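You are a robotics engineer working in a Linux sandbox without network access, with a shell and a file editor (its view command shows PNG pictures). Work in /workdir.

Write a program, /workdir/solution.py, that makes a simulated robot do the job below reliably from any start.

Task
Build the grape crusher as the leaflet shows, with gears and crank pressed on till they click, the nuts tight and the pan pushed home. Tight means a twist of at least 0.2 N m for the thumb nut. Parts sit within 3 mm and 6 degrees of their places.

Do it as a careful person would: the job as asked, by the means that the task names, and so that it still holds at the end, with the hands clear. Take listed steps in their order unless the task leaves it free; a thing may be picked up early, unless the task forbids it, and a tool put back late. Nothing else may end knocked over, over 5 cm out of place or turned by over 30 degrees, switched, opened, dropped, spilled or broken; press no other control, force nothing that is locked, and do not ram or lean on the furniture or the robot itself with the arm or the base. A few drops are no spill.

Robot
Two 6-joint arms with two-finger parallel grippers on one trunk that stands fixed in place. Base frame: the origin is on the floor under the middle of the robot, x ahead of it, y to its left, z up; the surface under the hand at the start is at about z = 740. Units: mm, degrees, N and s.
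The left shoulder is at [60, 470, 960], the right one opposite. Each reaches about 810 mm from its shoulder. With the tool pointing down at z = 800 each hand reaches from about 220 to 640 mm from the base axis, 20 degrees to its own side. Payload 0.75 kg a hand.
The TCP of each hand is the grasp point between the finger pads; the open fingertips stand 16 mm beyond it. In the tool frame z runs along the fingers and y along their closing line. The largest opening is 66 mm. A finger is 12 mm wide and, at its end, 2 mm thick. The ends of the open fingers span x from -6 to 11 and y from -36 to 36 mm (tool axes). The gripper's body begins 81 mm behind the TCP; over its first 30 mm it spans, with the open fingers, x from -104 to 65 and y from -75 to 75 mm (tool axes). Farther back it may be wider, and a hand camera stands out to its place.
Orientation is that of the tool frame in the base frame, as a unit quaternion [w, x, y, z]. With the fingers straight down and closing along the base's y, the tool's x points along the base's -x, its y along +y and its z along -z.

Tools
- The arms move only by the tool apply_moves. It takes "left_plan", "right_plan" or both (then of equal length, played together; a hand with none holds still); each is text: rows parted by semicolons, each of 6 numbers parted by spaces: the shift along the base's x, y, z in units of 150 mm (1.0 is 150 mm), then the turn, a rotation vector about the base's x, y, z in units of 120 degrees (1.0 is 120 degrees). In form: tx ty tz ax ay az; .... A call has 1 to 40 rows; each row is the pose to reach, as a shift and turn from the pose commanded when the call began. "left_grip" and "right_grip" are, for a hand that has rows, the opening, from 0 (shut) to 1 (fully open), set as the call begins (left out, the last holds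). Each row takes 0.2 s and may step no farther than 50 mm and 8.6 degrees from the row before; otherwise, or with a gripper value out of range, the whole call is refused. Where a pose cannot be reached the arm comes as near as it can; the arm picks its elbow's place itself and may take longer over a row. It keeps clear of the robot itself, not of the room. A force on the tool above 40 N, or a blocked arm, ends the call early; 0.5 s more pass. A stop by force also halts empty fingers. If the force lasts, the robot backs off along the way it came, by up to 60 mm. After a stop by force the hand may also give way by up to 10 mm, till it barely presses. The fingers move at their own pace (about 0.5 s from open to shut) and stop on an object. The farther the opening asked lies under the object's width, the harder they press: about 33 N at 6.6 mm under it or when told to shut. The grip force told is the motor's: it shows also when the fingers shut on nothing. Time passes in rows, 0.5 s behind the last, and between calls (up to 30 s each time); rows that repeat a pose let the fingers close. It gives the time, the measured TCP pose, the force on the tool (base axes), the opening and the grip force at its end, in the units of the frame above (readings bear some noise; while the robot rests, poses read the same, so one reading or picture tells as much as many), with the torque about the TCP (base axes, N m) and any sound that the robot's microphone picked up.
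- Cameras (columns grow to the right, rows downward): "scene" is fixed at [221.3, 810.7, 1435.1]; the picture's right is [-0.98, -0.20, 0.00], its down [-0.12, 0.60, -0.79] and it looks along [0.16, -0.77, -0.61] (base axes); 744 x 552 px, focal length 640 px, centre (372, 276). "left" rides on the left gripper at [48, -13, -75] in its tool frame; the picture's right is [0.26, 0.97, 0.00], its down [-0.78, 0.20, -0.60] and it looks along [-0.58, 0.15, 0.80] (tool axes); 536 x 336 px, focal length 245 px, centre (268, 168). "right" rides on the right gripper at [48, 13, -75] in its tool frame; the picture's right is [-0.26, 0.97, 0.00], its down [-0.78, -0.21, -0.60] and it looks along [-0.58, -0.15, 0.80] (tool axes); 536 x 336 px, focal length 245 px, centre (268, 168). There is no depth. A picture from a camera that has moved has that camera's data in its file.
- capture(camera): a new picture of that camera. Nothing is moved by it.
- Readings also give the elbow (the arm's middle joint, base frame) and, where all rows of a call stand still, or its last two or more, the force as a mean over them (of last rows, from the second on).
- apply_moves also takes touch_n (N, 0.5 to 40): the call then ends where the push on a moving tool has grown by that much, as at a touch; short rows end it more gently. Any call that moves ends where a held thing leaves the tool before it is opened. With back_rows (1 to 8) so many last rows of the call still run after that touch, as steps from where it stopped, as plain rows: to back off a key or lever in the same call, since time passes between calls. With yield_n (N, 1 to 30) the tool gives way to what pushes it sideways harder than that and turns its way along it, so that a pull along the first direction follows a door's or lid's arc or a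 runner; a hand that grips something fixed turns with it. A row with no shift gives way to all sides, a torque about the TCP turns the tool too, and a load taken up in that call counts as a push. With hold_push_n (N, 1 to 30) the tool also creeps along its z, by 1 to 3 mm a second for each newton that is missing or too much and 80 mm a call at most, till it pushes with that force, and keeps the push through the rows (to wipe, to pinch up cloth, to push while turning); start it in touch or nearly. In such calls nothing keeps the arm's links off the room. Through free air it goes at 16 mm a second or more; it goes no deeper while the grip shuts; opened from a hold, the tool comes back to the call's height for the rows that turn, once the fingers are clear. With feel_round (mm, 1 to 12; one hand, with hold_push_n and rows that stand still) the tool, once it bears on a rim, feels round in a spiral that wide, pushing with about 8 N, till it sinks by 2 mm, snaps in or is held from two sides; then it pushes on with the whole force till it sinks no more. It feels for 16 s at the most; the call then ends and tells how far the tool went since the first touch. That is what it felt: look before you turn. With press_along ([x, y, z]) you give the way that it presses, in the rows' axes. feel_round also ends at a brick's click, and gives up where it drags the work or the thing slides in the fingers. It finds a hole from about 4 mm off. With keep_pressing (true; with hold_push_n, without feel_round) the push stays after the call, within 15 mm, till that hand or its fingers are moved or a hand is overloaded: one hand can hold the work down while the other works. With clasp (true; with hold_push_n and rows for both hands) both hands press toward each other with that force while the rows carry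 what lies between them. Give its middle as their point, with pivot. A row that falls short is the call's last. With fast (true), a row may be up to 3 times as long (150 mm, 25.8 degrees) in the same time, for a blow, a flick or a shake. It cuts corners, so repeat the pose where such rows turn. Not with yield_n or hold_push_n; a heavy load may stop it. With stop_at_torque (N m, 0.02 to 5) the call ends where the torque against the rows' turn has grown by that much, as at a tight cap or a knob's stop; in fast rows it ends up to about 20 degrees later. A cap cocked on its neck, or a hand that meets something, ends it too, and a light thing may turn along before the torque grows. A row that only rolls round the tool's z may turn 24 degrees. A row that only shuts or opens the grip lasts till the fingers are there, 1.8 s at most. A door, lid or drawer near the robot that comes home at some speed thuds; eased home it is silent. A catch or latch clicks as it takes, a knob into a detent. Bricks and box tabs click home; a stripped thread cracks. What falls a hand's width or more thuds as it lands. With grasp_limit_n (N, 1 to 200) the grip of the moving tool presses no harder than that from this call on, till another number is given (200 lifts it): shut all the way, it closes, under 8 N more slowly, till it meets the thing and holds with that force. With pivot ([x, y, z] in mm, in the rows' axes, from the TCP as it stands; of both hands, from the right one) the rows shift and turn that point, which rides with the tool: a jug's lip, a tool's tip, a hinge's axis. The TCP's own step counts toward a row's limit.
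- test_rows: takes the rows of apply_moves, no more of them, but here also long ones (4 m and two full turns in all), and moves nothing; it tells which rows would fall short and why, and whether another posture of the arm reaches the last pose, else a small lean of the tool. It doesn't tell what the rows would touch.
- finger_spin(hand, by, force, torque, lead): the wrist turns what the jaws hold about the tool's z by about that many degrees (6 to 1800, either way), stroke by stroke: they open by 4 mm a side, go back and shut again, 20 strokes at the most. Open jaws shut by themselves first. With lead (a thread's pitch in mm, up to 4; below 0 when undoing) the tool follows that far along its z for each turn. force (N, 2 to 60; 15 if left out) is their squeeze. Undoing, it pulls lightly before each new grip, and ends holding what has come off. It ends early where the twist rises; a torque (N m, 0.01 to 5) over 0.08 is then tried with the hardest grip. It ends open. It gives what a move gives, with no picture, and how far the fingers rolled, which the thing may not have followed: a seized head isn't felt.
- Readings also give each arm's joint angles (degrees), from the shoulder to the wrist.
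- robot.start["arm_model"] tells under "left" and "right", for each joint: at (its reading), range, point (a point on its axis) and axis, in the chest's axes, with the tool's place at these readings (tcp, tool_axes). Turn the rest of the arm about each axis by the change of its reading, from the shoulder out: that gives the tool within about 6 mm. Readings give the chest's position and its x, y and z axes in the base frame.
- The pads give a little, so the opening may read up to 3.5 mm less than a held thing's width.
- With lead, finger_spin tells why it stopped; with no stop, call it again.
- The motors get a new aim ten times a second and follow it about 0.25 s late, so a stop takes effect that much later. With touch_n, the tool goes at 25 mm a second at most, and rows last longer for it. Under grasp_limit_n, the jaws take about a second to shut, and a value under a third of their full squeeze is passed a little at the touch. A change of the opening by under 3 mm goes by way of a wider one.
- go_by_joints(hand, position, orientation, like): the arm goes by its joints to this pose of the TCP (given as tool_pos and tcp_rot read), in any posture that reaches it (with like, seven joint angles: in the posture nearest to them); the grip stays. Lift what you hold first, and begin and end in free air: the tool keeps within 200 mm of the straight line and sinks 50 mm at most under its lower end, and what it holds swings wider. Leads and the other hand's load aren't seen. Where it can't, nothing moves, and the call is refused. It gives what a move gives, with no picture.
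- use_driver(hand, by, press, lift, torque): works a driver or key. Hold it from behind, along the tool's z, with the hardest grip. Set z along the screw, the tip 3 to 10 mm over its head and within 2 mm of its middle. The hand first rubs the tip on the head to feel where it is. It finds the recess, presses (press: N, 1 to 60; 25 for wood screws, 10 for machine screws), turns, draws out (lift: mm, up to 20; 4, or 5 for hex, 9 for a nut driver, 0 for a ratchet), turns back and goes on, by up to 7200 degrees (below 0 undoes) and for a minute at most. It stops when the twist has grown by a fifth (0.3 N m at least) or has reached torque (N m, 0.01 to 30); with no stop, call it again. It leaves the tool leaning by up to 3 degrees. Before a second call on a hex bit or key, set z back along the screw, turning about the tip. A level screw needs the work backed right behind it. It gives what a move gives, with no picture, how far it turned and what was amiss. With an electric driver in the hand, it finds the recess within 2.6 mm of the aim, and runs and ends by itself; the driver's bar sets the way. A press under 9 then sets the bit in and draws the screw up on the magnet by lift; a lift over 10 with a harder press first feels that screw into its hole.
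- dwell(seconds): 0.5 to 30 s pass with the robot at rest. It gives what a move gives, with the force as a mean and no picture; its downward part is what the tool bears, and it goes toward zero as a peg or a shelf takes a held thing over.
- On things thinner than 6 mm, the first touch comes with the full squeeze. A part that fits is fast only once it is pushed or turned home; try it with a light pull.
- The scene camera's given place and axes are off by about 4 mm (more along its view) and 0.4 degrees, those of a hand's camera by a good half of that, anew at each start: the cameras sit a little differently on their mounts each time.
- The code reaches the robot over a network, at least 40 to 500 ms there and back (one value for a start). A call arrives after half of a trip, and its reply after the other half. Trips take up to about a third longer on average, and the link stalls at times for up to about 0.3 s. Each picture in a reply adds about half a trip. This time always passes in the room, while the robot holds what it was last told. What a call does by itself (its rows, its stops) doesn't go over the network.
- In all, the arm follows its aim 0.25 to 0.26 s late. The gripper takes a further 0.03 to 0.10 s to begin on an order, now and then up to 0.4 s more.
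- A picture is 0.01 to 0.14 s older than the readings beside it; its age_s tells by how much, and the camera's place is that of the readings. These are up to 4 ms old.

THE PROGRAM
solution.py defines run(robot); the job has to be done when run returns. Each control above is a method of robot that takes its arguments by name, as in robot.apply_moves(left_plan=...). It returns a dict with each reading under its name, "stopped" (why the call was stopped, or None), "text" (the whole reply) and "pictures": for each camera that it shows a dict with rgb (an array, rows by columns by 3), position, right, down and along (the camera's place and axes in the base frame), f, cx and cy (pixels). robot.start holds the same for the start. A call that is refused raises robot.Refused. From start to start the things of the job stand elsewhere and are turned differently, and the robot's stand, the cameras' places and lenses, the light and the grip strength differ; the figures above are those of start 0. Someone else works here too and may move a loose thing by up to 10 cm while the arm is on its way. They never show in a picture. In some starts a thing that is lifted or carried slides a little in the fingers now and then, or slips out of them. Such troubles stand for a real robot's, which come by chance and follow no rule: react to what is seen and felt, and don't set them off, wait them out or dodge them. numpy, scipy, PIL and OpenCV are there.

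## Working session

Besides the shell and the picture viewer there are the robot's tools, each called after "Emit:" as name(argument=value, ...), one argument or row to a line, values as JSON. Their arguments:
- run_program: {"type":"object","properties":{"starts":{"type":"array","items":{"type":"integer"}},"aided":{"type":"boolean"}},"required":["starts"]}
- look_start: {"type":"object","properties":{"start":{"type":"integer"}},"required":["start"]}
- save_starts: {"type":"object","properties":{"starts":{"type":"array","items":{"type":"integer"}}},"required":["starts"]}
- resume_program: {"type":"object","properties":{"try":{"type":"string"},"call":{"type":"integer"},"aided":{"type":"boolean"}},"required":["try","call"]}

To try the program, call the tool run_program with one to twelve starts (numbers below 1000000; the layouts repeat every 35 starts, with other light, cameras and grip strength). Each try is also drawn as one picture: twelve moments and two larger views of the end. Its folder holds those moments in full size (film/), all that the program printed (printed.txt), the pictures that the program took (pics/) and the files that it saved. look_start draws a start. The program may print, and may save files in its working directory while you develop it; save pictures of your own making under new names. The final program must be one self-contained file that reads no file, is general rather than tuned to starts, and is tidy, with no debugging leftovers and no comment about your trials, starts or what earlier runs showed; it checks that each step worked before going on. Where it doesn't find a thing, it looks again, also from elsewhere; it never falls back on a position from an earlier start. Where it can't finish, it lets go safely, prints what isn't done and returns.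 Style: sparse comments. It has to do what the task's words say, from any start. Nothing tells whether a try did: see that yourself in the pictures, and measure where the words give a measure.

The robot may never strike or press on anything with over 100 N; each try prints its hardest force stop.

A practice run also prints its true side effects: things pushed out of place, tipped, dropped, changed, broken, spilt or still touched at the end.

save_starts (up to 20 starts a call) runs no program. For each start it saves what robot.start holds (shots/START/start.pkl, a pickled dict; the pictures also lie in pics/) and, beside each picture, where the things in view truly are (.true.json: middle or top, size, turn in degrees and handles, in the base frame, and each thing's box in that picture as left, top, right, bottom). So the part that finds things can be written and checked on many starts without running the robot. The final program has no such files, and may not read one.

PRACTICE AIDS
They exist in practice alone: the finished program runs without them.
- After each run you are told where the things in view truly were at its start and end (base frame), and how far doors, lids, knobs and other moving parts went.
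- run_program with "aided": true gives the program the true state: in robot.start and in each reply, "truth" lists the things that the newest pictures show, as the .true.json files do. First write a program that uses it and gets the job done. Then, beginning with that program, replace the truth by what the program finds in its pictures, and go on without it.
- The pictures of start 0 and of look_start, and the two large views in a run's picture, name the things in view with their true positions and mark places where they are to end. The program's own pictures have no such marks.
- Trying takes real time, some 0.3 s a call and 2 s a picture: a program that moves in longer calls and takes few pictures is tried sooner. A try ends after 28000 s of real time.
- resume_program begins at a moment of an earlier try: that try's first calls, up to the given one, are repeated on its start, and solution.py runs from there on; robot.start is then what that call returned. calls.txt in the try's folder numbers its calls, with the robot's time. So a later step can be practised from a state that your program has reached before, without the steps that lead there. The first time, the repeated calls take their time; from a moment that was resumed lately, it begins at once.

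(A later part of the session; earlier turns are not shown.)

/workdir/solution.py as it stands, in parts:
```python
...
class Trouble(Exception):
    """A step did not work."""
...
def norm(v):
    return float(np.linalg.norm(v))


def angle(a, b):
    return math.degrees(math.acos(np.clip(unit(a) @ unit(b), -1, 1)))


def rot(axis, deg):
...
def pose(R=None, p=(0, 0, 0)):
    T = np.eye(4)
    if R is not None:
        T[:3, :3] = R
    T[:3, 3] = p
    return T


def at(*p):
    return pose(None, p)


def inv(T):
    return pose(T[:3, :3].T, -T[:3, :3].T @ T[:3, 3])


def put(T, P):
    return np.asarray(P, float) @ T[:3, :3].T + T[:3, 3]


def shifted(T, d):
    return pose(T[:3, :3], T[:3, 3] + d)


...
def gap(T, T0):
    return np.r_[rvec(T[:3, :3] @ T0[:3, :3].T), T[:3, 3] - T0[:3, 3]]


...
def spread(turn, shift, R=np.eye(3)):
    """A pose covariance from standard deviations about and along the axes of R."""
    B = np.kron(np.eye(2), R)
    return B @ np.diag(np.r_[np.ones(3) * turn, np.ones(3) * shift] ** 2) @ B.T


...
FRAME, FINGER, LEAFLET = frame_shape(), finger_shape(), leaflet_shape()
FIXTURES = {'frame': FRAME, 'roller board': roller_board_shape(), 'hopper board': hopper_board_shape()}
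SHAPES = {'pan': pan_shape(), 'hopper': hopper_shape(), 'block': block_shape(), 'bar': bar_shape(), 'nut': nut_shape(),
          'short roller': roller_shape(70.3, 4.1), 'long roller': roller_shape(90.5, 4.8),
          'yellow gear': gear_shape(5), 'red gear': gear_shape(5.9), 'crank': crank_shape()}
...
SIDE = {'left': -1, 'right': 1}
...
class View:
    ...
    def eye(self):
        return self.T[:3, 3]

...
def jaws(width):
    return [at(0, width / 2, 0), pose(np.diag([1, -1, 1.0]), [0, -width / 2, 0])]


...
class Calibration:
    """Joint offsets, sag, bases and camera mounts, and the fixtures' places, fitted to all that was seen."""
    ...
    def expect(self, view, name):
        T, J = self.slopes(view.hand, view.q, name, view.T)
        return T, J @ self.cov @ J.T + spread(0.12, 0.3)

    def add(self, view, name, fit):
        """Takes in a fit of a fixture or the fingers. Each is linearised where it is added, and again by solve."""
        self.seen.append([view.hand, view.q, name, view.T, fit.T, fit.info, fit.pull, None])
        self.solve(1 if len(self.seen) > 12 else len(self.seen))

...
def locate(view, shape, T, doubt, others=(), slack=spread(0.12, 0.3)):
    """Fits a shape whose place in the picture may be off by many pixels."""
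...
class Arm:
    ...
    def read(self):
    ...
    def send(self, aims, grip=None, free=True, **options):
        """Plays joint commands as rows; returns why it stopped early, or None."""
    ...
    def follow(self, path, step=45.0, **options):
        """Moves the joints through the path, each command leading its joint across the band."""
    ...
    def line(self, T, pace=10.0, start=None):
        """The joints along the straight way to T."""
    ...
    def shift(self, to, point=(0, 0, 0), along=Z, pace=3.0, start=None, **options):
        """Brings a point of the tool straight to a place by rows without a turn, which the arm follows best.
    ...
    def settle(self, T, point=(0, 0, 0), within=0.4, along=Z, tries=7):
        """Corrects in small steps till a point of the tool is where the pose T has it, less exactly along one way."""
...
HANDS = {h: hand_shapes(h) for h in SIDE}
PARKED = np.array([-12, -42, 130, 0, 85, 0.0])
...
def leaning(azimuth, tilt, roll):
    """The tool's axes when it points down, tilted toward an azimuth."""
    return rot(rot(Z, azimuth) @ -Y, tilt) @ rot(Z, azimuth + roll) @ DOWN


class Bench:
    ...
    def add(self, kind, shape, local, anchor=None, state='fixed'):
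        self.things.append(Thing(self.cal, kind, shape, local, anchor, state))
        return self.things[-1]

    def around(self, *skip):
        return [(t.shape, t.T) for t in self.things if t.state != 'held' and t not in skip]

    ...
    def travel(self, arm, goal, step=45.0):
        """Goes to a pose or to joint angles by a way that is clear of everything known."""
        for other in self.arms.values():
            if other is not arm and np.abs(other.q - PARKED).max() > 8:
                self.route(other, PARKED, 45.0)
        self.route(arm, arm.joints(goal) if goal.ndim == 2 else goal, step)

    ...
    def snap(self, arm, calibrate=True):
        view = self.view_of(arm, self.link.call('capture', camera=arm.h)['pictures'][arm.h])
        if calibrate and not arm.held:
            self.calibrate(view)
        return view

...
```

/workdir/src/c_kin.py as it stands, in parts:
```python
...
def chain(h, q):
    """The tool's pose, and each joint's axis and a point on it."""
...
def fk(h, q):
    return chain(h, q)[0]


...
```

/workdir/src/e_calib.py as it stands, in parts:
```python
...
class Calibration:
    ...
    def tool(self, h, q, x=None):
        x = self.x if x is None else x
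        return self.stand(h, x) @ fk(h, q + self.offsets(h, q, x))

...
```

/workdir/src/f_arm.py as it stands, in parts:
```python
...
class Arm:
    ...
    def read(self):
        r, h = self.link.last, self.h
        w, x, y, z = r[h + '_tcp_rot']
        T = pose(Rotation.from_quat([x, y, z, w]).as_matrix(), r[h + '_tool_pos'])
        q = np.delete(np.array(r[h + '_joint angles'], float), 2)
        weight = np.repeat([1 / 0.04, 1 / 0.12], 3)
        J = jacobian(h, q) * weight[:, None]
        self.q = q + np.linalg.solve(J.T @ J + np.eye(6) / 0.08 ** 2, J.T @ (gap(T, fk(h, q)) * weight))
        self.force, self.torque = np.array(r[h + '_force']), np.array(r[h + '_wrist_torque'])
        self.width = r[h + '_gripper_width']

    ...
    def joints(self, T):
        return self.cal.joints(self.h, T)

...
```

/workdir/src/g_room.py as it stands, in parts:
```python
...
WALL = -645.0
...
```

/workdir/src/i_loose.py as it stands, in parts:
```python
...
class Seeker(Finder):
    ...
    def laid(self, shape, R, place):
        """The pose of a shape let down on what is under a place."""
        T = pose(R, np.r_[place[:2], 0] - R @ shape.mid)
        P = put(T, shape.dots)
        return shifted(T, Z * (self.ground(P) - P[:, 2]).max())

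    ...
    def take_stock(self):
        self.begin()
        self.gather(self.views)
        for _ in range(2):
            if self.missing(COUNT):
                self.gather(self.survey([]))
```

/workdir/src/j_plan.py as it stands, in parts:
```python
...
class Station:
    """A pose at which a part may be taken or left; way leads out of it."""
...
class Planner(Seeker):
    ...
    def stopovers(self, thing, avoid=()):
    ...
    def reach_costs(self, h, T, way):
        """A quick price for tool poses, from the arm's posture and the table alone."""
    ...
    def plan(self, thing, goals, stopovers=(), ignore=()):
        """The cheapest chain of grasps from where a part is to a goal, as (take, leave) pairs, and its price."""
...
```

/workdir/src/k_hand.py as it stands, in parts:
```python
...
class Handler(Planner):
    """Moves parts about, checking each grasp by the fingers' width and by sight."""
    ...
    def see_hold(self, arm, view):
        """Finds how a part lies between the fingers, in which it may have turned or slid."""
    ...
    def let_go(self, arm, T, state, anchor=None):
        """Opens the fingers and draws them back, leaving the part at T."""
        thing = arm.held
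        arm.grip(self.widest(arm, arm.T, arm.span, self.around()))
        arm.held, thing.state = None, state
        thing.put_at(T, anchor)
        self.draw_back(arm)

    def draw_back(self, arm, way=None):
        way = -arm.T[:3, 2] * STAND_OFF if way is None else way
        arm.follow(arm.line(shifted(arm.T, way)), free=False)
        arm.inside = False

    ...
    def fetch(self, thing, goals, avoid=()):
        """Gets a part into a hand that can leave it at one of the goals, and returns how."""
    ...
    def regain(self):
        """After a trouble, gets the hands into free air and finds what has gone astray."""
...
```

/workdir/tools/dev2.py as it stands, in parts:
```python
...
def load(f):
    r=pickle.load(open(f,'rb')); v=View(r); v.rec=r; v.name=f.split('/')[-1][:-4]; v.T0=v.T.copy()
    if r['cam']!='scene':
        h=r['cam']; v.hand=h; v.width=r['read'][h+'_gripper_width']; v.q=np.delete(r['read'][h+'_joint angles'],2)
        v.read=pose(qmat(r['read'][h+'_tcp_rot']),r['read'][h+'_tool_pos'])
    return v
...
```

```bash
cd /workdir && cat > src/l_fit.py <<'E'


# ---------------------------------------------------------------- putting parts in

POKES = np.array([leaning(a, tilt, roll) for tilt in range(0, 81, 10) for a in (range(-180, 180, 20) if tilt else (0,)) for roll in range(0, 360, 30)])


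class Fitter(Handler):
    """Lines parts up with the frame by sight and pushes them home. Places are in the frame's coordinates."""

    def frame_in(self, view, hidden=()):
        T, doubt = self.cal.expect(view, 'frame')
        fit = locate(view, FRAME, T, doubt + spread(0.4, 1.5), self.around(self.frame) + list(hidden))
        if fit.support < 0.5:
            raise Trouble('the frame is not where it was')
        return fit.T

    def sight(self, arm):
        """Where the frame is, and how the part lies in the hand, from one picture."""
        view = self.snap(arm)
        self.see_hold(arm, view)
        return self.frame_in(view, [(arm.held.shape, arm.T @ arm.hold)])

    def line_up(self, arm, local, lead, way, within):
        """Brings the held part to a pose; lead is the point of it that matters most."""
        for n in range(4):
            F = self.sight(arm)
            T, point = F @ local @ inv(arm.hold), put(arm.hold, lead)
            miss = put(T, point) - put(arm.T, point)
            turn = norm(gap(T, arm.T)[:3])
            say('    line_up', n, 'miss', miss, 'turn', gap(T, arm.T)[:3])
            if n and norm(miss - 0.7 * way * (miss @ way)) < within and turn < 1.2:
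                break
            arm.inside = True
            if (norm(miss) > 5 or turn > 0.7) and arm.follow(arm.line(T)):
                raise Trouble('a %s met something on its way' % arm.held.kind)
            arm.settle(T, point, within * 0.8, way)
        return F

    def press(self, arm, way, force, rows=5, **options):
        stop = arm.send([arm.aim] * rows, free=False, hold_push_n=force, press_along=list(way), **options)
        arm.aim, arm.adrift = arm.q.copy(), True
        return stop

    def poke(self, point, way, distance, force, thing):
        """Pushes a part along with the shut fingertips, and returns where the tip then is."""
        F, others, options = self.frame.T, self.around(thing), []
        start, way = put(F, point), F[:3, :3] @ way
        tips = np.vstack([put(L, HANDS['left'][0].solids[0][:4]) for L in jaws(0)])
        weights = np.exp(POKES.transpose(0, 2, 1) @ way @ tips.T)
        touch = weights @ tips / weights.sum(1, keepdims=True)
        T = np.array([pose(R, start + way * distance - R @ p) for R, p in zip(POKES, touch)])
        for arm in self.arms.values():
            cost = self.reach_costs(arm.h, T, -way * (distance + 12)) + (np.degrees(np.arccos(POKES[:, :, 2] @ way)) / 45) ** 2
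            options += [(c + 0.3 * (np.abs(arm.q - PARKED).max() < 8), arm, U, p) for c, U, p in zip(cost, T, touch) if np.isfinite(c)]
        best = (np.inf,)
        for cost, arm, T, tip in sorted(options, key=lambda o: o[0]):
            if cost < best[0]:
                before = shifted(T, -way * (distance + 4))
                room = min(self.room(arm.h, T, 0, others), self.room(arm.h, before, 0, others), self.room(arm.h, before, 0, [(thing.shape, thing.T)]) + 2)
                best = min(best, (cost + 2 * (1 - room / 8) ** 2 if room > 2 else np.inf, arm, T, tip), key=lambda b: b[0])
        if not np.isfinite(best[0]):
            raise Trouble('no finger can push a %s' % thing.kind)
        _, arm, T, tip = best
        self.travel(arm, shifted(T, -way * (distance + 8) - T[:3, 2] * 15), 0)
        seen = self.frame_in(self.snap(arm))
        T = seen @ inv(F) @ T
        arm.inside = True
        arm.follow(arm.line(shifted(T, -way * (distance + 4))))
        arm.shift(put(T, tip) - way * (distance + 1.5), tip, way)
        if distance > 10:
            arm.follow(arm.line(shifted(T, -way * 5), 5), free=False)
        self.press(arm, way, force)
        say('    poke', arm.h, put(inv(seen) @ arm.T, tip), arm.force, self.link.last['text'][-300:])
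        reached = put(inv(seen) @ arm.T, tip)
        self.draw_back(arm, -way * 10 - arm.T[:3, 2] * 25)
        return arm, reached

    def goal(self, local, way, cost=0.0):
        return Station(self.frame.T @ local, self.frame.T[:3, :3] @ way, cost, 'goal')

    def offer(self, thing, goals, above=10 * Z):
        """Brings a part near the way in to one of its goals; returns the arm and the goal in the frame's coordinates."""
        F = self.frame.T
        leave = self.fetch(thing, goals)
        self.travel(leave.arm, shifted(leave.T, leave.station.way + above))
        return leave.arm, inv(F) @ leave.part


class Builder(Fitter):
    def loose(self, kind):
        return [t for t in self.things if t.kind == kind and t.state != 'built']

    def put_pan(self):
        pan = self.loose('pan')[0]
        arm, local = self.offer(pan, [self.goal(at(-60, 0, 33), -54 * X)], 16 * Z)
        F = self.line_up(arm, shifted(local, -54 * X), 50 * X, X, 1.0)
        if arm.follow(arm.line(F @ local @ inv(arm.hold), 5), free=False):
            raise Trouble('the pan does not go in')
        arm.shift(arm.T[:3, 3] - 1.5 * Z, free=False)
        self.let_go(arm, self.frame.T @ at(-60, 0, 30.6), 'loose', 'frame')
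        self.poke([-133.6, 0, 31], X, 54, 12, pan)
        pan.local, pan.state = at(-6, 0, 30.6), 'built'

    def put_block(self, x, y):
        goals = [self.goal(at(x, y, 95.3), 34 * Z), self.goal(at(x, y, 118.3), 11 * Z, 3)]
        block = min(self.loose('block'), key=lambda t: self.plan(t, goals)[1] - 100 * (t.state == 'held'))
        arm, local = self.offer(block, goals)
        F = self.line_up(arm, shifted(local, Z * (126 - local[2, 3])), -8 * Z, Z, 0.5)
        say('    block before', gap(inv(F) @ arm.T @ arm.hold, local), arm.force)
        self.press(arm, -Z, 8, feel_round=3)
        say('    block after', gap(inv(F) @ arm.T @ arm.hold, local), arm.force, self.link.last['text'][-400:])
        F = self.sight(arm)
        say('    block seen', gap(inv(F) @ arm.T @ arm.hold, local))
        self.let_go(arm, self.frame.T @ at(x, y, 95.3), 'built', 'frame')
        self.snap(arm)
E
cat >> src/x_dev.py <<'E'

def _trace(cls, name, show=None):
    f = getattr(cls, name)
    def g(self, *a, **k):
        t0 = _time.time()
        try: r = f(self, *a, **k)
        except Trouble as e:
            say('  !', name, e); raise
        if show: say(' ', name, *show(self, r, *a), '(%.1fs cpu-wall)' % (_time.time() - t0) if _time.time() - t0 > 3 and name == 'plan' else '')
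        return r
    setattr(cls, name, g)
def _leg(g): return '%s:%s/w%d/lean%d' % (g.station.role, g.arm.h[0], g.width, angle(g.T[:3, 2], -Z))
_trace(Planner, 'plan', lambda s, r, t, *a: (t.kind, t.state, t.T[:3, 3], float(r[1]), [(_leg(a), _leg(b)) for a, b in r[0] or []]))
_trace(Seeker, 'inspect', lambda s, r, k, T, *a: (k, T[:3, 3], '->', *((r.kind, r.T[:3, 3], r.T[2, :3], float(r.merit), float(r.support)) if r else ())))
_trace(Handler, 'close_on', lambda s, r, arm, t, T, w: (t.kind, 'width', arm.width, 'of', w, 'miss', gap(arm.T, T), arm.force))
_trace(Handler, 'refit', lambda s, r, t, v: (t.kind, r, t.T[:3, 3]))
_see = Handler.see_hold
def _see_hold(self, arm, view):
    H = arm.hold
    try: fit = _see(self, arm, view)
    except Trouble as e:
        say('  ! see_hold', e); raise
    say('    hold', arm.held.kind, 'sup', float(fit.support), 'size', int(fit.size), 'change', gap(arm.hold, H), 'width', arm.width); return fit
Handler.see_hold = _see_hold
_fin = Fitter.frame_in
def _frame_in(self, view, *a):
    F = _fin(self, view, *a); say('    frame', gap(F, self.frame.T)); return F
Fitter.frame_in = _frame_in
for _n in ('take', 'set_down', 'recover', 'regain'): _trace(Handler, _n, lambda s, r, *a: ('done t', float(s.link.last['time'])))
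def checkpoint(b, name):
    say('== checkpoint', name, 'call', b.link.n, 't', float(b.link.last['time']))
    st = dict(cal=(b.cal.x, b.cal.cov, b.cal.seen, b.cal.base), wood=b.wood, wall=b.wall, n=b.link.n,
              things=[{k: v for k, v in t.__dict__.items() if k not in ('cal', 'shape')} for t in b.things],
              arms={h: {k: (b.things.index(v) if k == 'held' and v else v) for k, v in a.__dict__.items() if k not in ('cal', 'link', 'dice')} for h, a in b.arms.items()})
    pickle.dump(st, open('ck_%s.pkl' % name, 'wb'))
    pickle.dump(st['cal'], open('cal.pkl', 'wb'))
def restore(b, st):
    b.cal.x, b.cal.cov, b.cal.seen, b.cal.base = st['cal']; b.wood, b.wall, b.views = st['wood'], st['wall'], []
    for d in st['things']:
        t = b.add(d['kind'], {**SHAPES, **FIXTURES, 'leaflet': LEAFLET}[d['kind']], d['local']); t.__dict__.update(d)
    b.frame = [t for t in b.things if t.kind == 'frame'][0]
    for h, d in st['arms'].items():
        b.arms[h].__dict__.update(d)
        if d['held'] is not None: b.arms[h].held = b.things[d['held']]
        b.arms[h].read()
    b.link.n = st['n']
E
cat > src/t7.py <<'E'

def run(robot):
    import traceback
    b = Builder(robot)
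    b.take_stock()
    say([(t.kind, np.round(t.T[:3, 3])) for t in b.things])
    checkpoint(b, 'stock')
    for name, step in [('b1', lambda: b.put_block(-50, 21)), ('b2', lambda: b.put_block(50, -21)), ('pan', b.put_pan)]:
        for k in range(2):
            try:
                b.regain(); step(); break
            except Trouble as e:
                say('TROUBLE', name, e)
            except Exception:
                say(traceback.format_exc()); return
        checkpoint(b, name)
E
cat > mk.sh <<'E'
#!/bin/bash
cd /workdir; cat src/[a-m]_*.py src/x_dev.py src/$1.py > solution.py; python -c "import ast;ast.parse(open('solution.py').read())"
E
chmod +x mk.sh; ./mk.sh t7
cat > tools/p2.py <<'E'
exec(open('/workdir/tools/dev2.py').read())
def say(*a): print(*a)
class FA:
    def __init__(s,h): s.h=h; s.held=None; s.q=PARKED
def fake(x,y):
    b=Builder.__new__(Builder); b.cal=Calibration(); b.things=[]; b.cal.base['frame']=at(x,y,740); b.frame=b.add('frame',FRAME,np.eye(4),'frame'); b.wall=y+WALL
    b.add('leaflet',LEAFLET,at(180,0,0),'frame'); b.arms={h:FA(h) for h in SIDE}; return b
def leg(g): return '%s:%s/w%d/lean%d' % (g.station.role, g.arm.h[0], g.width, angle(g.T[:3, 2], -Z))
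if __name__=='__main__':
    b=fake(510,-50)
    for p,yaw in (((349,-38),29),((623,200),89),((472,389),-45)):
        t=b.add('block',SHAPES['block'],b.laid(SHAPES['block'],rot(Z,yaw),np.array(p,float)),None,'loose')
        goals=[b.goal(at(50,21,95.3),34*Z),b.goal(at(50,21,118.3),11*Z,3)]
        t0=time.time(); r=b.plan(t,goals); print(r[1],[(leg(a),leg(c)) for a,c in r[0] or []],time.time()-t0)
        t0=time.time(); st=b.stopovers(t); r=b.plan(t,goals,st); print(len(st),r[1],[(leg(a),leg(c)) for a,c in r[0] or []],time.time()-t0)
E
python tools/p2.py
```

```text
5.538295269012451 [('start:r/w27/lean29', 'goal:r/w27/lean29')] 0.043761253356933594
588 5.538295269012451 [('start:r/w27/lean29', 'goal:r/w27/lean29')] 4.3117516040802
inf [] 0.002415895462036133
588 8.397622108459473 [('start:l/w18/lean17', 'table:l/w18/lean17'), ('table:r/w18/lean36', 'goal:r/w18/lean36')] 2.3233776092529297
inf [] 0.0031981468200683594
588 7.146466255187988 [('start:l/w18/lean0', 'table:l/w18/lean0'), ('table:r/w18/lean36', 'goal:r/w18/lean36')] 2.110438823699951
```

Emit:
run_program(
  starts=[0,3,9,10],
  aided=true,
)

```text
start 0: the program ran to its end; ended at 289 s after 115 calls; force stops 0; side effects: crusher pan is still touched; picture: runs/019_start0/film.png
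truly, at the start (base frame, mm): mash pan middle [348.0, 315.0, 773.0], turned 81.0 degrees; bearing block middle [623.0, 59.0, 748.0], turned 89.0 degrees; bearing block middle [349.0, -38.0, 748.0], turned 29.0 degrees; bearing block middle [442.0, 83.0, 748.0], turned -59.0 degrees; bearing block middle [472.0, 389.0, 748.0], turned -45.0 degrees; short shaft roller middle [434.0, -255.0, 776.0], turned -86.0 degrees; long shaft roller middle [428.0, -326.0, 776.0], turned -86.0 degrees; clamp bar middle [443.0, -521.0, 749.0], turned 176.0 degrees; clamp bar middle [664.0, -437.0, 747.0], turned -94.0 degrees; hopper middle [601.0, 258.0, 775.0], turned -15.0 degrees; gear middle [490.0, -388.0, 795.0], turned -86.0 degrees; gear middle [494.0, -452.0, 795.0], turned -86.0 degrees; crank middle [366.0, 153.0, 798.0], turned -90.0 degrees; thumb nut middle [304.0, -232.0, 748.0], turned -22.0 degrees; thumb nut middle [560.0, -285.0, 759.0], turned -61.0 degrees; thumb nut middle [315.0, -414.0, 748.0], turned 32.0 degrees
truly, at the end (base frame, mm): mash pan middle [381.0, 269.0, 796.0], turned 80.0 degrees; bearing block middle [377.0, -8.0, 755.0], turned 11.0 degrees; bearing block middle [442.0, 83.0, 748.0], turned -59.0 degrees; bearing block middle [299.0, 9.0, 748.0], turned -59.0 degrees; short shaft roller middle [434.0, -255.0, 776.0], turned -86.0 degrees; long shaft roller middle [428.0, -326.0, 776.0], turned -86.0 degrees; clamp bar middle [443.0, -521.0, 749.0], turned 176.0 degrees; clamp bar middle [664.0, -437.0, 747.0], turned -94.0 degrees; hopper middle [601.0, 258.0, 775.0], turned -15.0 degrees; gear middle [490.0, -388.0, 795.0], turned -86.0 degrees; gear middle [494.0, -452.0, 795.0], turned -86.0 degrees; crank middle [366.0,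 153.0, 798.0], turned -90.0 degrees; thumb nut middle [560.0, -285.0, 759.0], turned -61.0 degrees; thumb nut middle [315.0, -414.0, 748.0], turned 32.0 degrees; thumb nut middle [554.0, -347.0, 759.0], turned 27.0 degrees; hopper board middle [440.0, 242.0, 787.0], turned -90.0 degrees

start 3: the program ran to its end; ended at 223 s after 107 calls; force stops 0; side effects: crusher pan is still touched; picture: runs/019_start3/film.png
truly, at the start (base frame, mm): mash pan middle [439.0, 346.0, 773.0], turned -170.0 degrees; bearing block middle [454.0, 457.0, 748.0], turned 70.0 degrees; bearing block middle [561.0, 184.0, 759.0], turned 154.0 degrees; bearing block middle [437.0, 135.0, 748.0], turned -99.0 degrees; bearing block middle [600.0, 135.0, 748.0], turned 73.0 degrees; short shaft roller middle [449.0, -205.0, 776.0], turned -90.0 degrees; long shaft roller middle [439.0, -275.0, 776.0], turned -90.0 degrees; clamp bar middle [693.0, -351.0, 749.0], turned -75.0 degrees; clamp bar middle [628.0, -219.0, 760.0], turned -92.0 degrees; hopper middle [661.0, 331.0, 774.0], turned 42.0 degrees; gear middle [498.0, -341.0, 795.0], turned -90.0 degrees; gear middle [498.0, -405.0, 795.0], turned -90.0 degrees; crank middle [416.0, 203.0, 798.0], turned -90.0 degrees; thumb nut middle [589.0, -353.0, 759.0], turned 19.0 degrees; thumb nut middle [301.0, -421.0, 748.0], turned 129.0 degrees; thumb nut middle [394.0, -74.0, 748.0], turned 25.0 degrees
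truly, at the end (base frame, mm): mash pan middle [439.0, 346.0, 798.0], turned -170.0 degrees; bearing block middle [478.0, 21.0, 836.0], turned 90.0 degrees; bearing block middle [600.0, 135.0, 748.0], turned 73.0 degrees; short shaft roller middle [449.0, -205.0, 776.0], turned -90.0 degrees; long shaft roller middle [439.0, -275.0, 776.0], turned -90.0 degrees; clamp bar middle [693.0, -351.0, 749.0], turned -75.0 degrees; clamp bar middle [628.0, -219.0, 760.0], turned -92.0 degrees; hopper middle [661.0, 331.0, 774.0], turned 42.0 degrees; gear middle [498.0, -341.0, 795.0], turned -90.0 degrees; gear middle [498.0, -405.0, 795.0], turned -90.0 degrees; thumb nut middle [589.0, -353.0, 759.0], turned 19.0 degrees; thumb nut middle [301.0, -421.0, 748.0], turned 129.0 degrees; thumb nut middle [394.0, -74.0, 748.0], turned 25.0 degrees; thumb nut middle [339.0, -338.0, 759.0], turned -35.0 degrees; hopper board middle [490.0, 292.0, 787.0], turned -90.0 degrees; cocktail napkin middle [455.0, 648.0, 755.0], its own corners [[432.0, 670.0, 744.0], [421.0, 770.0, 741.0], [444.0, 586.0, 773.0], [537.0, 602.0, 740.0]], 32% lying open

start 9: the program ran to its end; ended at 441 s after 190 calls; force stops 0; side effects: crusher pan is still touched; picture: runs/019_start9/film.png
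truly, at the start (base frame, mm): mash pan middle [363.0, 454.0, 773.0], turned -3.0 degrees; bearing block middle [291.0, 40.0, 748.0], turned -92.0 degrees; bearing block middle [398.0, -54.0, 748.0], turned -119.0 degrees; bearing block middle [373.0, 136.0, 748.0], turned 26.0 degrees; bearing block middle [533.0, 130.0, 748.0], turned -22.0 degrees; short shaft roller middle [454.0, -194.0, 776.0], turned -90.0 degrees; long shaft roller middle [444.0, -264.0, 776.0], turned -90.0 degrees; clamp bar middle [649.0, -172.0, 749.0], turned -90.0 degrees; clamp bar middle [559.0, -468.0, 749.0], turned -20.0 degrees; hopper middle [587.0, 362.0, 776.0], turned -103.0 degrees; gear middle [502.0, -330.0, 795.0], turned -90.0 degrees; gear middle [502.0, -394.0, 795.0], turned -90.0 degrees; crank middle [413.0, 254.0, 798.0], turned -97.0 degrees; thumb nut middle [697.0, -256.0, 748.0], turned 110.0 degrees; thumb nut middle [316.0, -375.0, 748.0], turned 0.0 degrees; thumb nut middle [301.0, -188.0, 748.0], turned -58.0 degrees
truly, at the end (base frame, mm): mash pan middle [361.0, 453.0, 798.0], turned -4.0 degrees; bearing block middle [291.0, 40.0, 748.0], turned -92.0 degrees; bearing block middle [578.0, -21.0, 857.0], turned 90.0 degrees; bearing block middle [478.0, 21.0, 836.0], turned -90.0 degrees; bearing block middle [533.0, 130.0, 748.0], turned -22.0 degrees; short shaft roller middle [454.0, -194.0, 776.0], turned -90.0 degrees; long shaft roller middle [444.0, -264.0, 776.0], turned -90.0 degrees; clamp bar middle [649.0, -172.0, 749.0], turned -90.0 degrees; clamp bar middle [559.0, -468.0, 749.0], turned -20.0 degrees; hopper middle [587.0, 362.0, 776.0], turned -103.0 degrees; gear middle [502.0, -330.0, 795.0], turned -90.0 degrees; gear middle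 [502.0, -394.0, 795.0], turned -90.0 degrees; crank middle [413.0, 254.0, 798.0], turned -97.0 degrees; thumb nut middle [697.0, -256.0, 748.0], turned 110.0 degrees; thumb nut middle [316.0, -375.0, 748.0], turned 0.0 degrees; thumb nut middle [301.0, -188.0, 748.0], turned -58.0 degrees

start 10: the program ran to its end; ended at 274 s after 161 calls; force stops 0; side effects: crusher pan is still touched; picture: runs/019_start10/film.png
truly, at the start (base frame, mm): mash pan middle [326.0, 93.0, 771.0], turned 5.0 degrees; bearing block middle [366.0, -45.0, 748.0], turned 2.0 degrees; bearing block middle [437.0, 393.0, 748.0], turned 10.0 degrees; bearing block middle [666.0, 107.0, 748.0], turned -54.0 degrees; bearing block middle [322.0, -54.0, 748.0], turned 100.0 degrees; short shaft roller middle [455.0, -244.0, 776.0], turned -90.0 degrees; long shaft roller middle [444.0, -314.0, 776.0], turned -90.0 degrees; clamp bar middle [641.0, -432.0, 757.0], turned 135.0 degrees; clamp bar middle [316.0, -485.0, 749.0], turned -92.0 degrees; hopper middle [607.0, 279.0, 776.0], turned -148.0 degrees; gear middle [502.0, -380.0, 795.0], turned -90.0 degrees; gear middle [502.0, -444.0, 795.0], turned -90.0 degrees; crank middle [413.0, 124.0, 798.0], turned -86.0 degrees; thumb nut middle [452.0, -431.0, 759.0], turned -87.0 degrees; thumb nut middle [532.0, -508.0, 748.0], turned 77.0 degrees; thumb nut middle [579.0, -185.0, 748.0], turned -11.0 degrees
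truly, at the end (base frame, mm): mash pan middle [323.0, 91.0, 789.0], turned 5.0 degrees; bearing block middle [478.0, -29.0, 836.0], turned 90.0 degrees; bearing block middle [437.0, 393.0, 748.0], turned 10.0 degrees; bearing block middle [666.0, 107.0, 748.0], turned -54.0 degrees; bearing block middle [578.0, -71.0, 836.0], turned 89.0 degrees; short shaft roller middle [455.0, -244.0, 776.0], turned -90.0 degrees; long shaft roller middle [444.0, -314.0, 776.0], turned -90.0 degrees; clamp bar middle [641.0, -432.0, 757.0], turned 135.0 degrees; hopper middle [607.0, 279.0, 776.0], turned -148.0 degrees; gear middle [502.0, -380.0, 795.0], turned -90.0 degrees; gear middle [502.0, -444.0, 795.0], turned -90.0 degrees; crank middle [413.0, 124.0, 798.0], turned -86.0 degrees; thumb nut middle [452.0, -431.0, 759.0], turned -87.0 degrees; crusher frame middle [515.0, -50.0, 811.0], turned -90.0 degrees; hopper board middle [480.0, 218.0, 787.0], turned -86.0 degrees; cocktail napkin middle [455.0, 598.0, 755.0], its own corners [[432.0, 620.0, 744.0], [421.0, 720.0, 741.0], [444.0, 536.0, 773.0], [537.0, 552.0, 740.0]], 32% lying open
```

```bash
cd /workdir && cat > tools/lg.sh <<'E'
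#!/bin/bash
# lg.sh dir [from-checkpoint]
sed -n "/== checkpoint ${2:-stock}/,\$p" /workdir/runs/$1/log.txt | grep -v "^  view\|    cal " | cut -c1-${W:-230}
E
chmod +x tools/lg.sh; tools/lg.sh 019_start10; echo; tools/lg.sh 019_start0
```

```text
== checkpoint stock call 44 t 99.20
  recover done t 99.20 
  regain done t 99.20 
  plan block loose [319.11 -55.38 748.65] 1.40 [('start:r/w18/lean6', 'goal:r/w18/lean11')] 
  plan block loose [362.8  -45.98 749.43] 1.19 [('start:r/w18/lean9', 'goal:r/w18/lean11')] 
  plan block loose [436.91 391.6  747.93] inf [] 
  plan block loose [665.19 103.67 747.93] inf [] 
  inspect ('block',) [362.8  -45.98 749.43] -> block [362.77 -45.72 747.79] [ 0.02 -0.03  1.  ] 0.56 0.73 
  plan block loose [362.77 -45.72 747.79] 1.68 [('start:r/w18/lean13', 'goal:r/w18/lean11')] 
  refit block True [363.31 -45.75 748.03] 
  close_on block width 17.60 of 18 miss [ 0.11 -0.22 -0.31 -0.14  0.46  0.1 ] [-2.8 -5.4  1.3] 
    hold block sup 0.73 size 335 change [-1.2  -0.53 -0.01  0.24 -0.32  0.58] width 17.60
  take done t 129.10 
  plan block held [363.31 -45.75 748.03] 0.70 [('start:r/w18/lean13', 'goal:r/w18/lean12')] 
    hold block sup 0.83 size 342 change [-0.8   0.73 -0.28  0.21  0.   -0.12] width 17.60
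    frame [-0.08 -0.65 -0.14  0.12 -0.53 -0.2 ]
    line_up 0 miss [ -1.56   0.95 -10.43] turn [-0.39  0.19  0.07]
    hold block sup 0.84 size 343 change [-0.07 -0.03 -0.02  0.08  0.01 -0.12] width 17.60
    frame [-0.02 -0.63 -0.04  0.19 -0.24 -0.22]
    line_up 1 miss [-1.08 -1.52 -2.68] turn [ 0.64 -0.11 -0.35]
    hold block sup 0.85 size 342 change [-0.15 -0.06 -0.02 -0.03  0.    0.04] width 17.60
    frame [-0.04 -0.58 -0.05 -0.02 -0.53  0.14]
    line_up 2 miss [0.11 0.3  5.74] turn [-0.56  0.81  0.76]
    hold block sup 0.85 size 342 change [ 0.16 -0.12  0.02 -0.02 -0.01  0.03] width 17.60
    frame [-0.05 -0.66 -0.06  0.21 -0.27  0.06]
    line_up 3 miss [0.1  0.06 0.06] turn [ 0.66 -1.02  0.01]
    block before [ 0.56 -0.83  0.5   0.15  1.76 33.3 ] [3.1 4.5 0.6]
  STOP apply_moves stopped in row 5 (right hand): it sank and bears again, or is held from two sides; the commanded pose is now the measured one
    block after [ 1.57 -1.58  0.02  0.29  0.28  1.67] [ 0.  -0.7  3.9] .4]
right_elbow: [252.5, -275.2, 1097.8]
right joints allow a turn about the tool's z of: [40.0, -300.0]
the right tool went since the first touch: [-0.1, -1.4, -26.4]
chest position: [-0.2, -0.2, 959.9]
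chest axes: [[1.0, 0.0, 0.0001], [0.0, 1.0, 0.0], [-0.0001, 0.0, 1.0]]
stopped in row 5 (right hand): it sank and bears again, or is held from two sides; the commanded pose is now the measured one
    hold block sup 0.77 size 252 change [ 0.27 -0.42  0.54 -0.09 -0.04  0.17] width 17.60
    frame [ 0.16 -0.41 -0.06 -0.11  0.02  0.23]
    block seen [ 0.93 -1.45 -0.42  0.13  0.29  1.01]
== checkpoint b1 call 100 t 181.50
  recover done t 181.50 
  regain done t 181.50 
  plan block loose [319.11 -55.38 748.65] 3.26 [('start:r/w18/lean22', 'goal:r/w18/lean29')] 
  plan block loose [436.91 391.6  747.93] inf [] 
  plan block loose [665.19 103.67 747.93] inf [] 
  inspect ('block',) [319.11 -55.38 748.65] -> block [318.78 -54.51 748.12] [-0. -0.  1.] 0.58 0.77 
  plan block loose [318.78 -54.51 748.12] 3.39 [('start:r/w18/lean29', 'goal:r/w18/lean29')] 
  refit block True [319.26 -54.82 748.39] 
  close_on block width 17.00 of 18 miss [-0.07 -0.25  0.43  0.07  0.7  -0.09] [-1.8 -3.2  1.5] 
    hold block sup 0.81 size 298 change [-0.17  0.08 -0.06  0.2  -0.21  0.35] width 17.00
  take done t 203.40 
  plan block held [319.26 -54.82 748.39] 2.30 [('start:r/w18/lean30', 'goal:r/w18/lean29')] 
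    hold block sup 0.83 size 302 change [-0.18  0.27 -0.47  0.35  0.05 -0.62] width 17.00
    frame [ 0.08  0.16 -0.09 -0.86  0.5   0.63]
    line_up 0 miss [ -0.38   0.85 -11.35] turn [-0.19  0.69 -0.68]
    hold block sup 0.85 size 298 change [ 0.06  0.23  0.16  0.05  0.01 -0.09] width 17.00
    frame [ 0.15  0.04 -0.19  0.41  1.4   1.26]
    line_up 1 miss [ 0.99  0.39 -0.27] turn [ 0.06 -1.02  0.27]
    hold block sup 0.84 size 301 change [-0.54 -0.25 -0.26 -0.02  0.03  0.01] width 17.00
    frame [ 0.03 -0.01 -0.14 -0.15  0.61  1.03]
    line_up 2 miss [-0.82 -0.73 -0.56] turn [-0.1   1.21 -0.23]
    hold block sup 0.85 size 300 change [ 0.38  0.03  0.09 -0.02 -0.    0.04] width 17.00
    frame [ 0.09  0.03 -0.19  0.27  0.83  0.84]
    line_up 3 miss [ 0.02 -0.37 -2.54] turn [-0.06 -0.36  0.78]
    block before [-0.3   0.47  0.16  0.2  -0.01 31.09] [-3.4 -2.2  1. ]
  STOP apply_moves stopped in row 5 (right hand): it sank and bears again, or is held from two sides; the commanded pose is now the measured one
  TEXT 142 right hand out of reach, approached as far as the arm can: row 5 (row 5: joint 2 at its end (1 is at the shoulder); short by 0.0 mm and 0.0 degrees)
    block after [ 1.49 -0.74 -1.24 -0.82 -0.74  1.48] [-6.7 -3.9 -0.6] oulder); short by 0.0 mm and 0.0 degrees)
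right joints allow a turn about the tool's z of: [60.0, -280.0]
the right tool went since the first touch: [-1.0, -1.6, -26.1]
chest position: [0.0, -0.2, 959.9]
chest axes: [[1.0, 0.0, -0.0001], [0.0, 1.0, 0.0], [0.0001, 0.0, 1.0]]
stopped in row 5 (right hand): it sank and bears again, or is held from two sides; the commanded pose is now the measured one
    hold block sup 0.82 size 264 change [0.26 1.36 0.28 0.07 0.   0.08] width 17.00
    frame [ 0.16  0.1  -0.13 -0.67  0.37  0.73]
    block seen [ 2.79 -0.46 -1.42 -0.02 -0.12  1.64]
== checkpoint b2 call 146 t 245.80
  recover done t 245.80 
  regain done t 245.80 
  inspect ('pan',) [322.14 105.2  768.84] -> pan [322.85 105.63 768.4 ] [ 0.   -0.21  0.98] 0.70 0.81 
  plan pan loose [322.85 105.63 768.4 ] 0.06 [('start:r/w16/lean15', 'goal:r/w16/lean9')] 
  refit pan True [322.26 104.6  770.33] 
  close_on pan width 17.50 of 16 miss [-0.3   0.49 -0.2  -0.17 -0.07 -2.01] [0.3 0.6 0.2] 
    hold pan sup 0.58 size 576 change [-1.15 -0.08 -0.07  1.44  0.58 -0.63] width 17.50
  take done t 268.20 
  plan pan held [322.26 104.6  770.33] 0.03 [('start:r/w16/lean15', 'goal:r/w16/lean9')] 
TROUBLE pan the right arm finds no free way
    hold pan sup 0.61 size 562 change [ 0.92  0.38 -0.08  0.37  0.24  0.06] width 17.50
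  recover done t 268.20 
  regain done t 268.20 
  plan pan held [322.26 104.6  770.33] 0.03 [('start:r/w16/lean15', 'goal:r/w16/lean10')] 
TROUBLE pan the right arm finds no free way
== checkpoint pan call 161 t 268.20

== checkpoint stock call 42 t 100.90
  recover done t 100.90 
  regain done t 100.90 
  plan block loose [352.63 -36.91 746.37] 2.41 [('start:r/w18/lean3', 'goal:r/w18/lean0')] 
  plan block loose [474.98 391.62 749.28] inf [] 
  plan block loose [444.99  83.19 746.23] inf [] 
  plan block loose [627.39  61.06 748.1 ] inf [] 
  inspect ('block',) [352.63 -36.91 746.37] -> block [352.85 -37.66 747.48] [-0.01  0.01  1.  ] 0.61 0.81 
  plan block loose [352.85 -37.66 747.48] 1.56 [('start:r/w18/lean5', 'goal:r/w18/lean5')] 
  refit block True [352.42 -38.11 747.79] 
  close_on block width 17.20 of 18 miss [-0.03  0.33  0.08  0.69 -0.11  1.62] [ 0.   0.9 -0.4] 
    hold block sup 0.85 size 328 change [ 0.63 -0.08 -0.04  0.65 -0.06  0.02] width 17.20
  take done t 138.30 
  plan block held [352.42 -38.11 747.79] 0.58 [('start:r/w18/lean5', 'goal:r/w18/lean5')] 
    hold block sup 0.87 size 331 change [-0.71  0.06 -0.21  0.2   0.13 -0.29] width 17.20
    frame [ 0.05 -0.29  0.14  0.45 -0.05  0.38]
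    line_up 0 miss [  0.3   -0.24 -12.  ] turn [-0.06  0.2  -0.39]
    hold block sup 0.88 size 331 change [-0.04  0.01 -0.02  0.02  0.03 -0.04] width 17.20
    frame [ 0.04 -0.26  0.11  0.3  -0.29  0.4 ]
    line_up 1 miss [ 0.03 -0.23  0.53] turn [0.02 0.17 0.31]
    block before [-0.02 -0.17 -0.31 -0.05  0.23 30.17] [-0.4  0.   1. ]
    block after [ 0.92 -1.53 -0.25 -0.48 -0.47  0.69] [ 2.1 -4.   6. ] rque: [0.11, -0.01, -0.02]
right_gripper_width: 17.2
right_grip_force: 32.9
right_joint angles: [49.6, 48.2, 0.0, 55.5, 0.1, 72.0, 136.0]
right_elbow: [230.6, -271.1, 1111.7]
right joints allow a turn about the tool's z of: [40.0, -310.0]
the right tool went since the first touch: [-0.8, -0.7, -0.1]
chest position: [-0.2, -0.2, 960.1]
chest axes: [[1.0, 0.0, 0.0], [0.0, 1.0, 0.0], [0.0, 0.0, 1.0]]
    hold block sup 0.84 size 228 change [ 0.7  -1.27  0.47 -0.35 -0.09  0.5 ] width 17.20
    frame [ 0.01 -0.25  0.06  0.16 -0.65  0.4 ]
    block seen [-0.31 -0.79 -0.61 -0.46 -0.49  0.15]
== checkpoint b1 call 68 t 174.00
  recover done t 174.00 
  regain done t 174.00 
  plan block loose [474.98 391.62 749.28] inf [] 
  plan block loose [444.99  83.19 746.23] inf [] 
  plan block loose [627.39  61.06 748.1 ] inf [] 
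  inspect ('block',) [474.98 391.62 749.28] -> block [474.89 391.36 748.81] [0.01 0.   1.  ] 0.62 0.83 
  plan block loose [474.89 391.36 748.81] inf [] 
  plan block loose [474.89 391.36 748.81] 6.51 [('start:l/w18/lean5', 'table:l/w18/lean5'), ('table:r/w18/lean23', 'goal:r/w18/lean23')] (8.3s cpu-wall)
  refit block True [474.79 391.84 748.74] 
  close_on block width 17.30 of 18 miss [ 0.16  1.14 -0.89  0.73  2.26  0.68] [-3.8 -0.4  0.7] 
    hold block sup 0.76 size 325 change [-0.07  0.01  1.25  0.23  0.03 -0.02] width 17.30
  take done t 214.30 
  plan block held [474.79 391.84 748.74] inf [] 
  plan block held [474.79 391.84 748.74] 5.20 [('start:l/w18/lean5', 'table:l/w18/lean5'), ('table:r/w18/lean23', 'goal:r/w18/lean23')] (3.4s cpu-wall)
    hold block sup 0.70 size 320 change [ 0.2  -0.68  0.19 -0.19  0.08  0.45] width 17.30
  refit block True [302.76  10.42 748.17] 
  set_down done t 230.40 
  plan block loose [302.76  10.42 748.17] 1.82 [('start:r/w18/lean23', 'goal:r/w18/lean23')] 
  ! take the right arm finds no free way
TROUBLE b2 the right arm finds no free way
  recover done t 236.00 
  regain done t 236.00 
  plan block loose [302.76  10.42 748.17] 1.81 [('start:r/w18/lean23', 'goal:r/w18/lean23')] 
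  plan block loose [444.99  83.19 746.23] inf [] 
  plan block loose [627.39  61.06 748.1 ] inf [] 
  plan block loose [302.76  10.42 748.17] 1.81 [('start:r/w18/lean23', 'goal:r/w18/lean23')] 
  ! take the right arm finds no free way
TROUBLE b2 the right arm finds no free way
== checkpoint b2 call 92 t 236.00
  recover done t 236.00 
  regain done t 236.00 
  inspect ('pan',) [338.81 318.57 770.94] -> pan [339.48 318.78 770.55] [0.01 0.   1.  ] 0.80 0.86 
  plan pan loose [339.48 318.78 770.55] 0.61 [('start:l/w16/lean10', 'goal:l/w16/lean9')] 
  refit pan False [339.48 318.78 770.55] 
  ! take a pan has moved
TROUBLE pan a pan has moved
  recover done t 262.00 
  regain done t 262.00 
  inspect ('pan',) [339.48 318.78 770.55] -> pan [372.97 272.23 772.15] [0.01 0.   1.  ] 0.70 0.83 
  plan pan loose [372.97 272.23 772.15] 0.61 [('start:l/w16/lean10', 'goal:l/w16/lean9')] 
  refit pan True [371.43 273.17 772.3 ] 
  close_on pan width 17.60 of 16 miss [ 0.21  0.4  -0.4   0.   -0.49 -0.31] [1.2 0.2 2.5] 
    hold pan sup 0.76 size 1048 change [-2.14  1.01 -0.7   0.28 -0.36  0.49] width 17.60
  take done t 288.40 
  plan pan held [371.43 273.17 772.3 ] 1.26 [('start:l/w16/lean9', 'goal:l/w16/lean9')] 
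TROUBLE pan the left arm finds no free way
== checkpoint pan call 115 t 288.40
```

```bash
cd /workdir && cat > tools/off.py <<'E'
exec(open('/workdir/tools/dev2.py').read())
def say(*a): print(*a)
def leg(g): return '%s:%s/w%d/lean%d' % (g.station.role, g.arm.h[0], g.width, angle(g.T[:3, 2], -Z))
_x=open('/workdir/src/x_dev.py').read(); exec(_x[_x.index('def restore'):].split('\n#--')[0])
class Still(Exception): pass
def offline(f):
    st=pickle.load(open(f,'rb')); start={}
    for h,d in st['arms'].items():
        T=fk(h,d['q']); x,y,z,w=Rotation.from_matrix(T[:3,:3]).as_quat()
        start.update({h+'_tcp_rot':[w,x,y,z],h+'_tool_pos':T[:3,3],h+'_joint angles':np.insert(d['q'],2,0),h+'_force':[0,0,0],h+'_wrist_torque':[0,0,0],h+'_gripper_width':d['width']})
    R=type('R',(),dict(start=start))(); b=Builder(R); restore(b,st)
    for a in b.arms.values():
        def follow(path,*x,a=a,**k): a.q=np.array(path[-1]); print('  follow',a.h,len(path),a.T[:3,3])
        a.follow=follow; a.set_posture=lambda q:None
    return b
E
cat > tools/o1.py <<'E'
exec(open('/workdir/tools/off.py').read())
b=offline('runs/019_start0/ck_b2.pkl')
print([(t.kind,t.T[:3,3].round()) for t in b.things if t.kind=='block'], b.arms['right'].q, b.arms['left'].q)
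t=[t for t in b.things if t.kind=='block' and t.T[0,3]<320][0]
legs,_=b.plan(t,[b.goal(at(50,-21,95.3),34*Z)]); g=legs[0][0]; arm=g.arm
T=shifted(g.T,-g.T[:3,2]*42); q=arm.joints(T); print(q, T)
oth=b.around()
for s in np.linspace(0,1,21):
    U=b.cal.tool('right',arm.q+(q-arm.q)*s); print(round(s,2),U[:3,3],round(b.room('right',U,66,oth,16),1),round(b.room('right',U,40,oth,16),1), chain('right',arm.q+(q-arm.q)*s)[2][2])
print(b.wall)
E
python tools/o1.py
```

```text
[('block', array([432., -28., 835.])), ('block', array([303.,  10., 748.])), ('block', array([445.,  83., 746.])), ('block', array([627.,  61., 748.]))] [-11.42 -42.15 130.21  -0.25  85.15   0.53] [-11.93 -41.62 129.8    0.23  85.04   0.02]
[54.21 41.39 82.6  24.89 51.39 93.19] [[ -0.48   0.86  -0.2  314.46]
 [  0.78   0.52   0.35 -10.  ]
 [  0.4    0.01  -0.92 796.28]
 [  0.     0.     0.     1.  ]]
0.0 [ 230.03 -500.03 1036.21] 16 16 [ -93.98 -438.89 1222.33]
0.05 [ 251.07 -489.06 1037.72] 16 16 [ -76.18 -450.52 1233.07]
0.1 [ 271.78 -475.87 1037.87] 16 16 [ -56.89 -460.06 1242.37]
0.15 [ 291.89 -460.45 1036.64] 16 16 [ -36.39 -467.34 1250.16]
0.2 [ 311.12 -442.82 1033.97] 16 16 [ -15.01 -472.23 1256.41]
0.25 [ 329.17 -423.05 1029.84] 16 16 [   6.95 -474.63 1261.09]
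0.3 [ 345.76 -401.22 1024.23] 16 16 [  29.15 -474.48 1264.17]
0.35 [ 360.62 -377.47 1017.12] 16 16 [  51.24 -471.79 1265.63]
0.4 [ 373.48 -351.98 1008.52] 16 16 [  72.9  -466.58 1265.47]
0.45 [ 384.11 -324.94  998.41] 16 16 [  93.8  -458.94 1263.69]
0.5 [ 392.29 -296.6   986.82] 16 16 [ 113.62 -448.99 1260.29]
0.55 [ 397.82 -267.22  973.74] 16 16 [ 132.06 -436.89 1255.3 ]
0.6 [ 400.54 -237.09  959.22] 16 16 [ 148.86 -422.83 1248.74]
0.65 [ 400.32 -206.54  943.28] 16 16 [ 163.77 -407.05 1240.65]
0.7 [ 397.09 -175.89  925.97] 16 16 [ 176.57 -389.81 1231.06]
0.75 [ 390.77 -145.5   907.32] 15.4 16 [ 187.09 -371.4  1220.03]
0.8 [ 381.39 -115.73  887.4 ] 16 16 [ 195.19 -352.12 1207.63]
0.85 [368.95 -86.94 866.26] 16 16 [ 200.78 -332.29 1193.9 ]
0.9 [353.56 -59.49 843.98] 11.7 11.7 [ 203.79 -312.25 1178.94]
0.95 [335.34 -33.73 820.62] 0.8 0.8 [ 204.21 -292.34 1162.81]
1.0 [314.46 -10.   796.28] 10.6 10.6 [ 202.09 -272.89 1145.6 ]
-702.0568105542566
```

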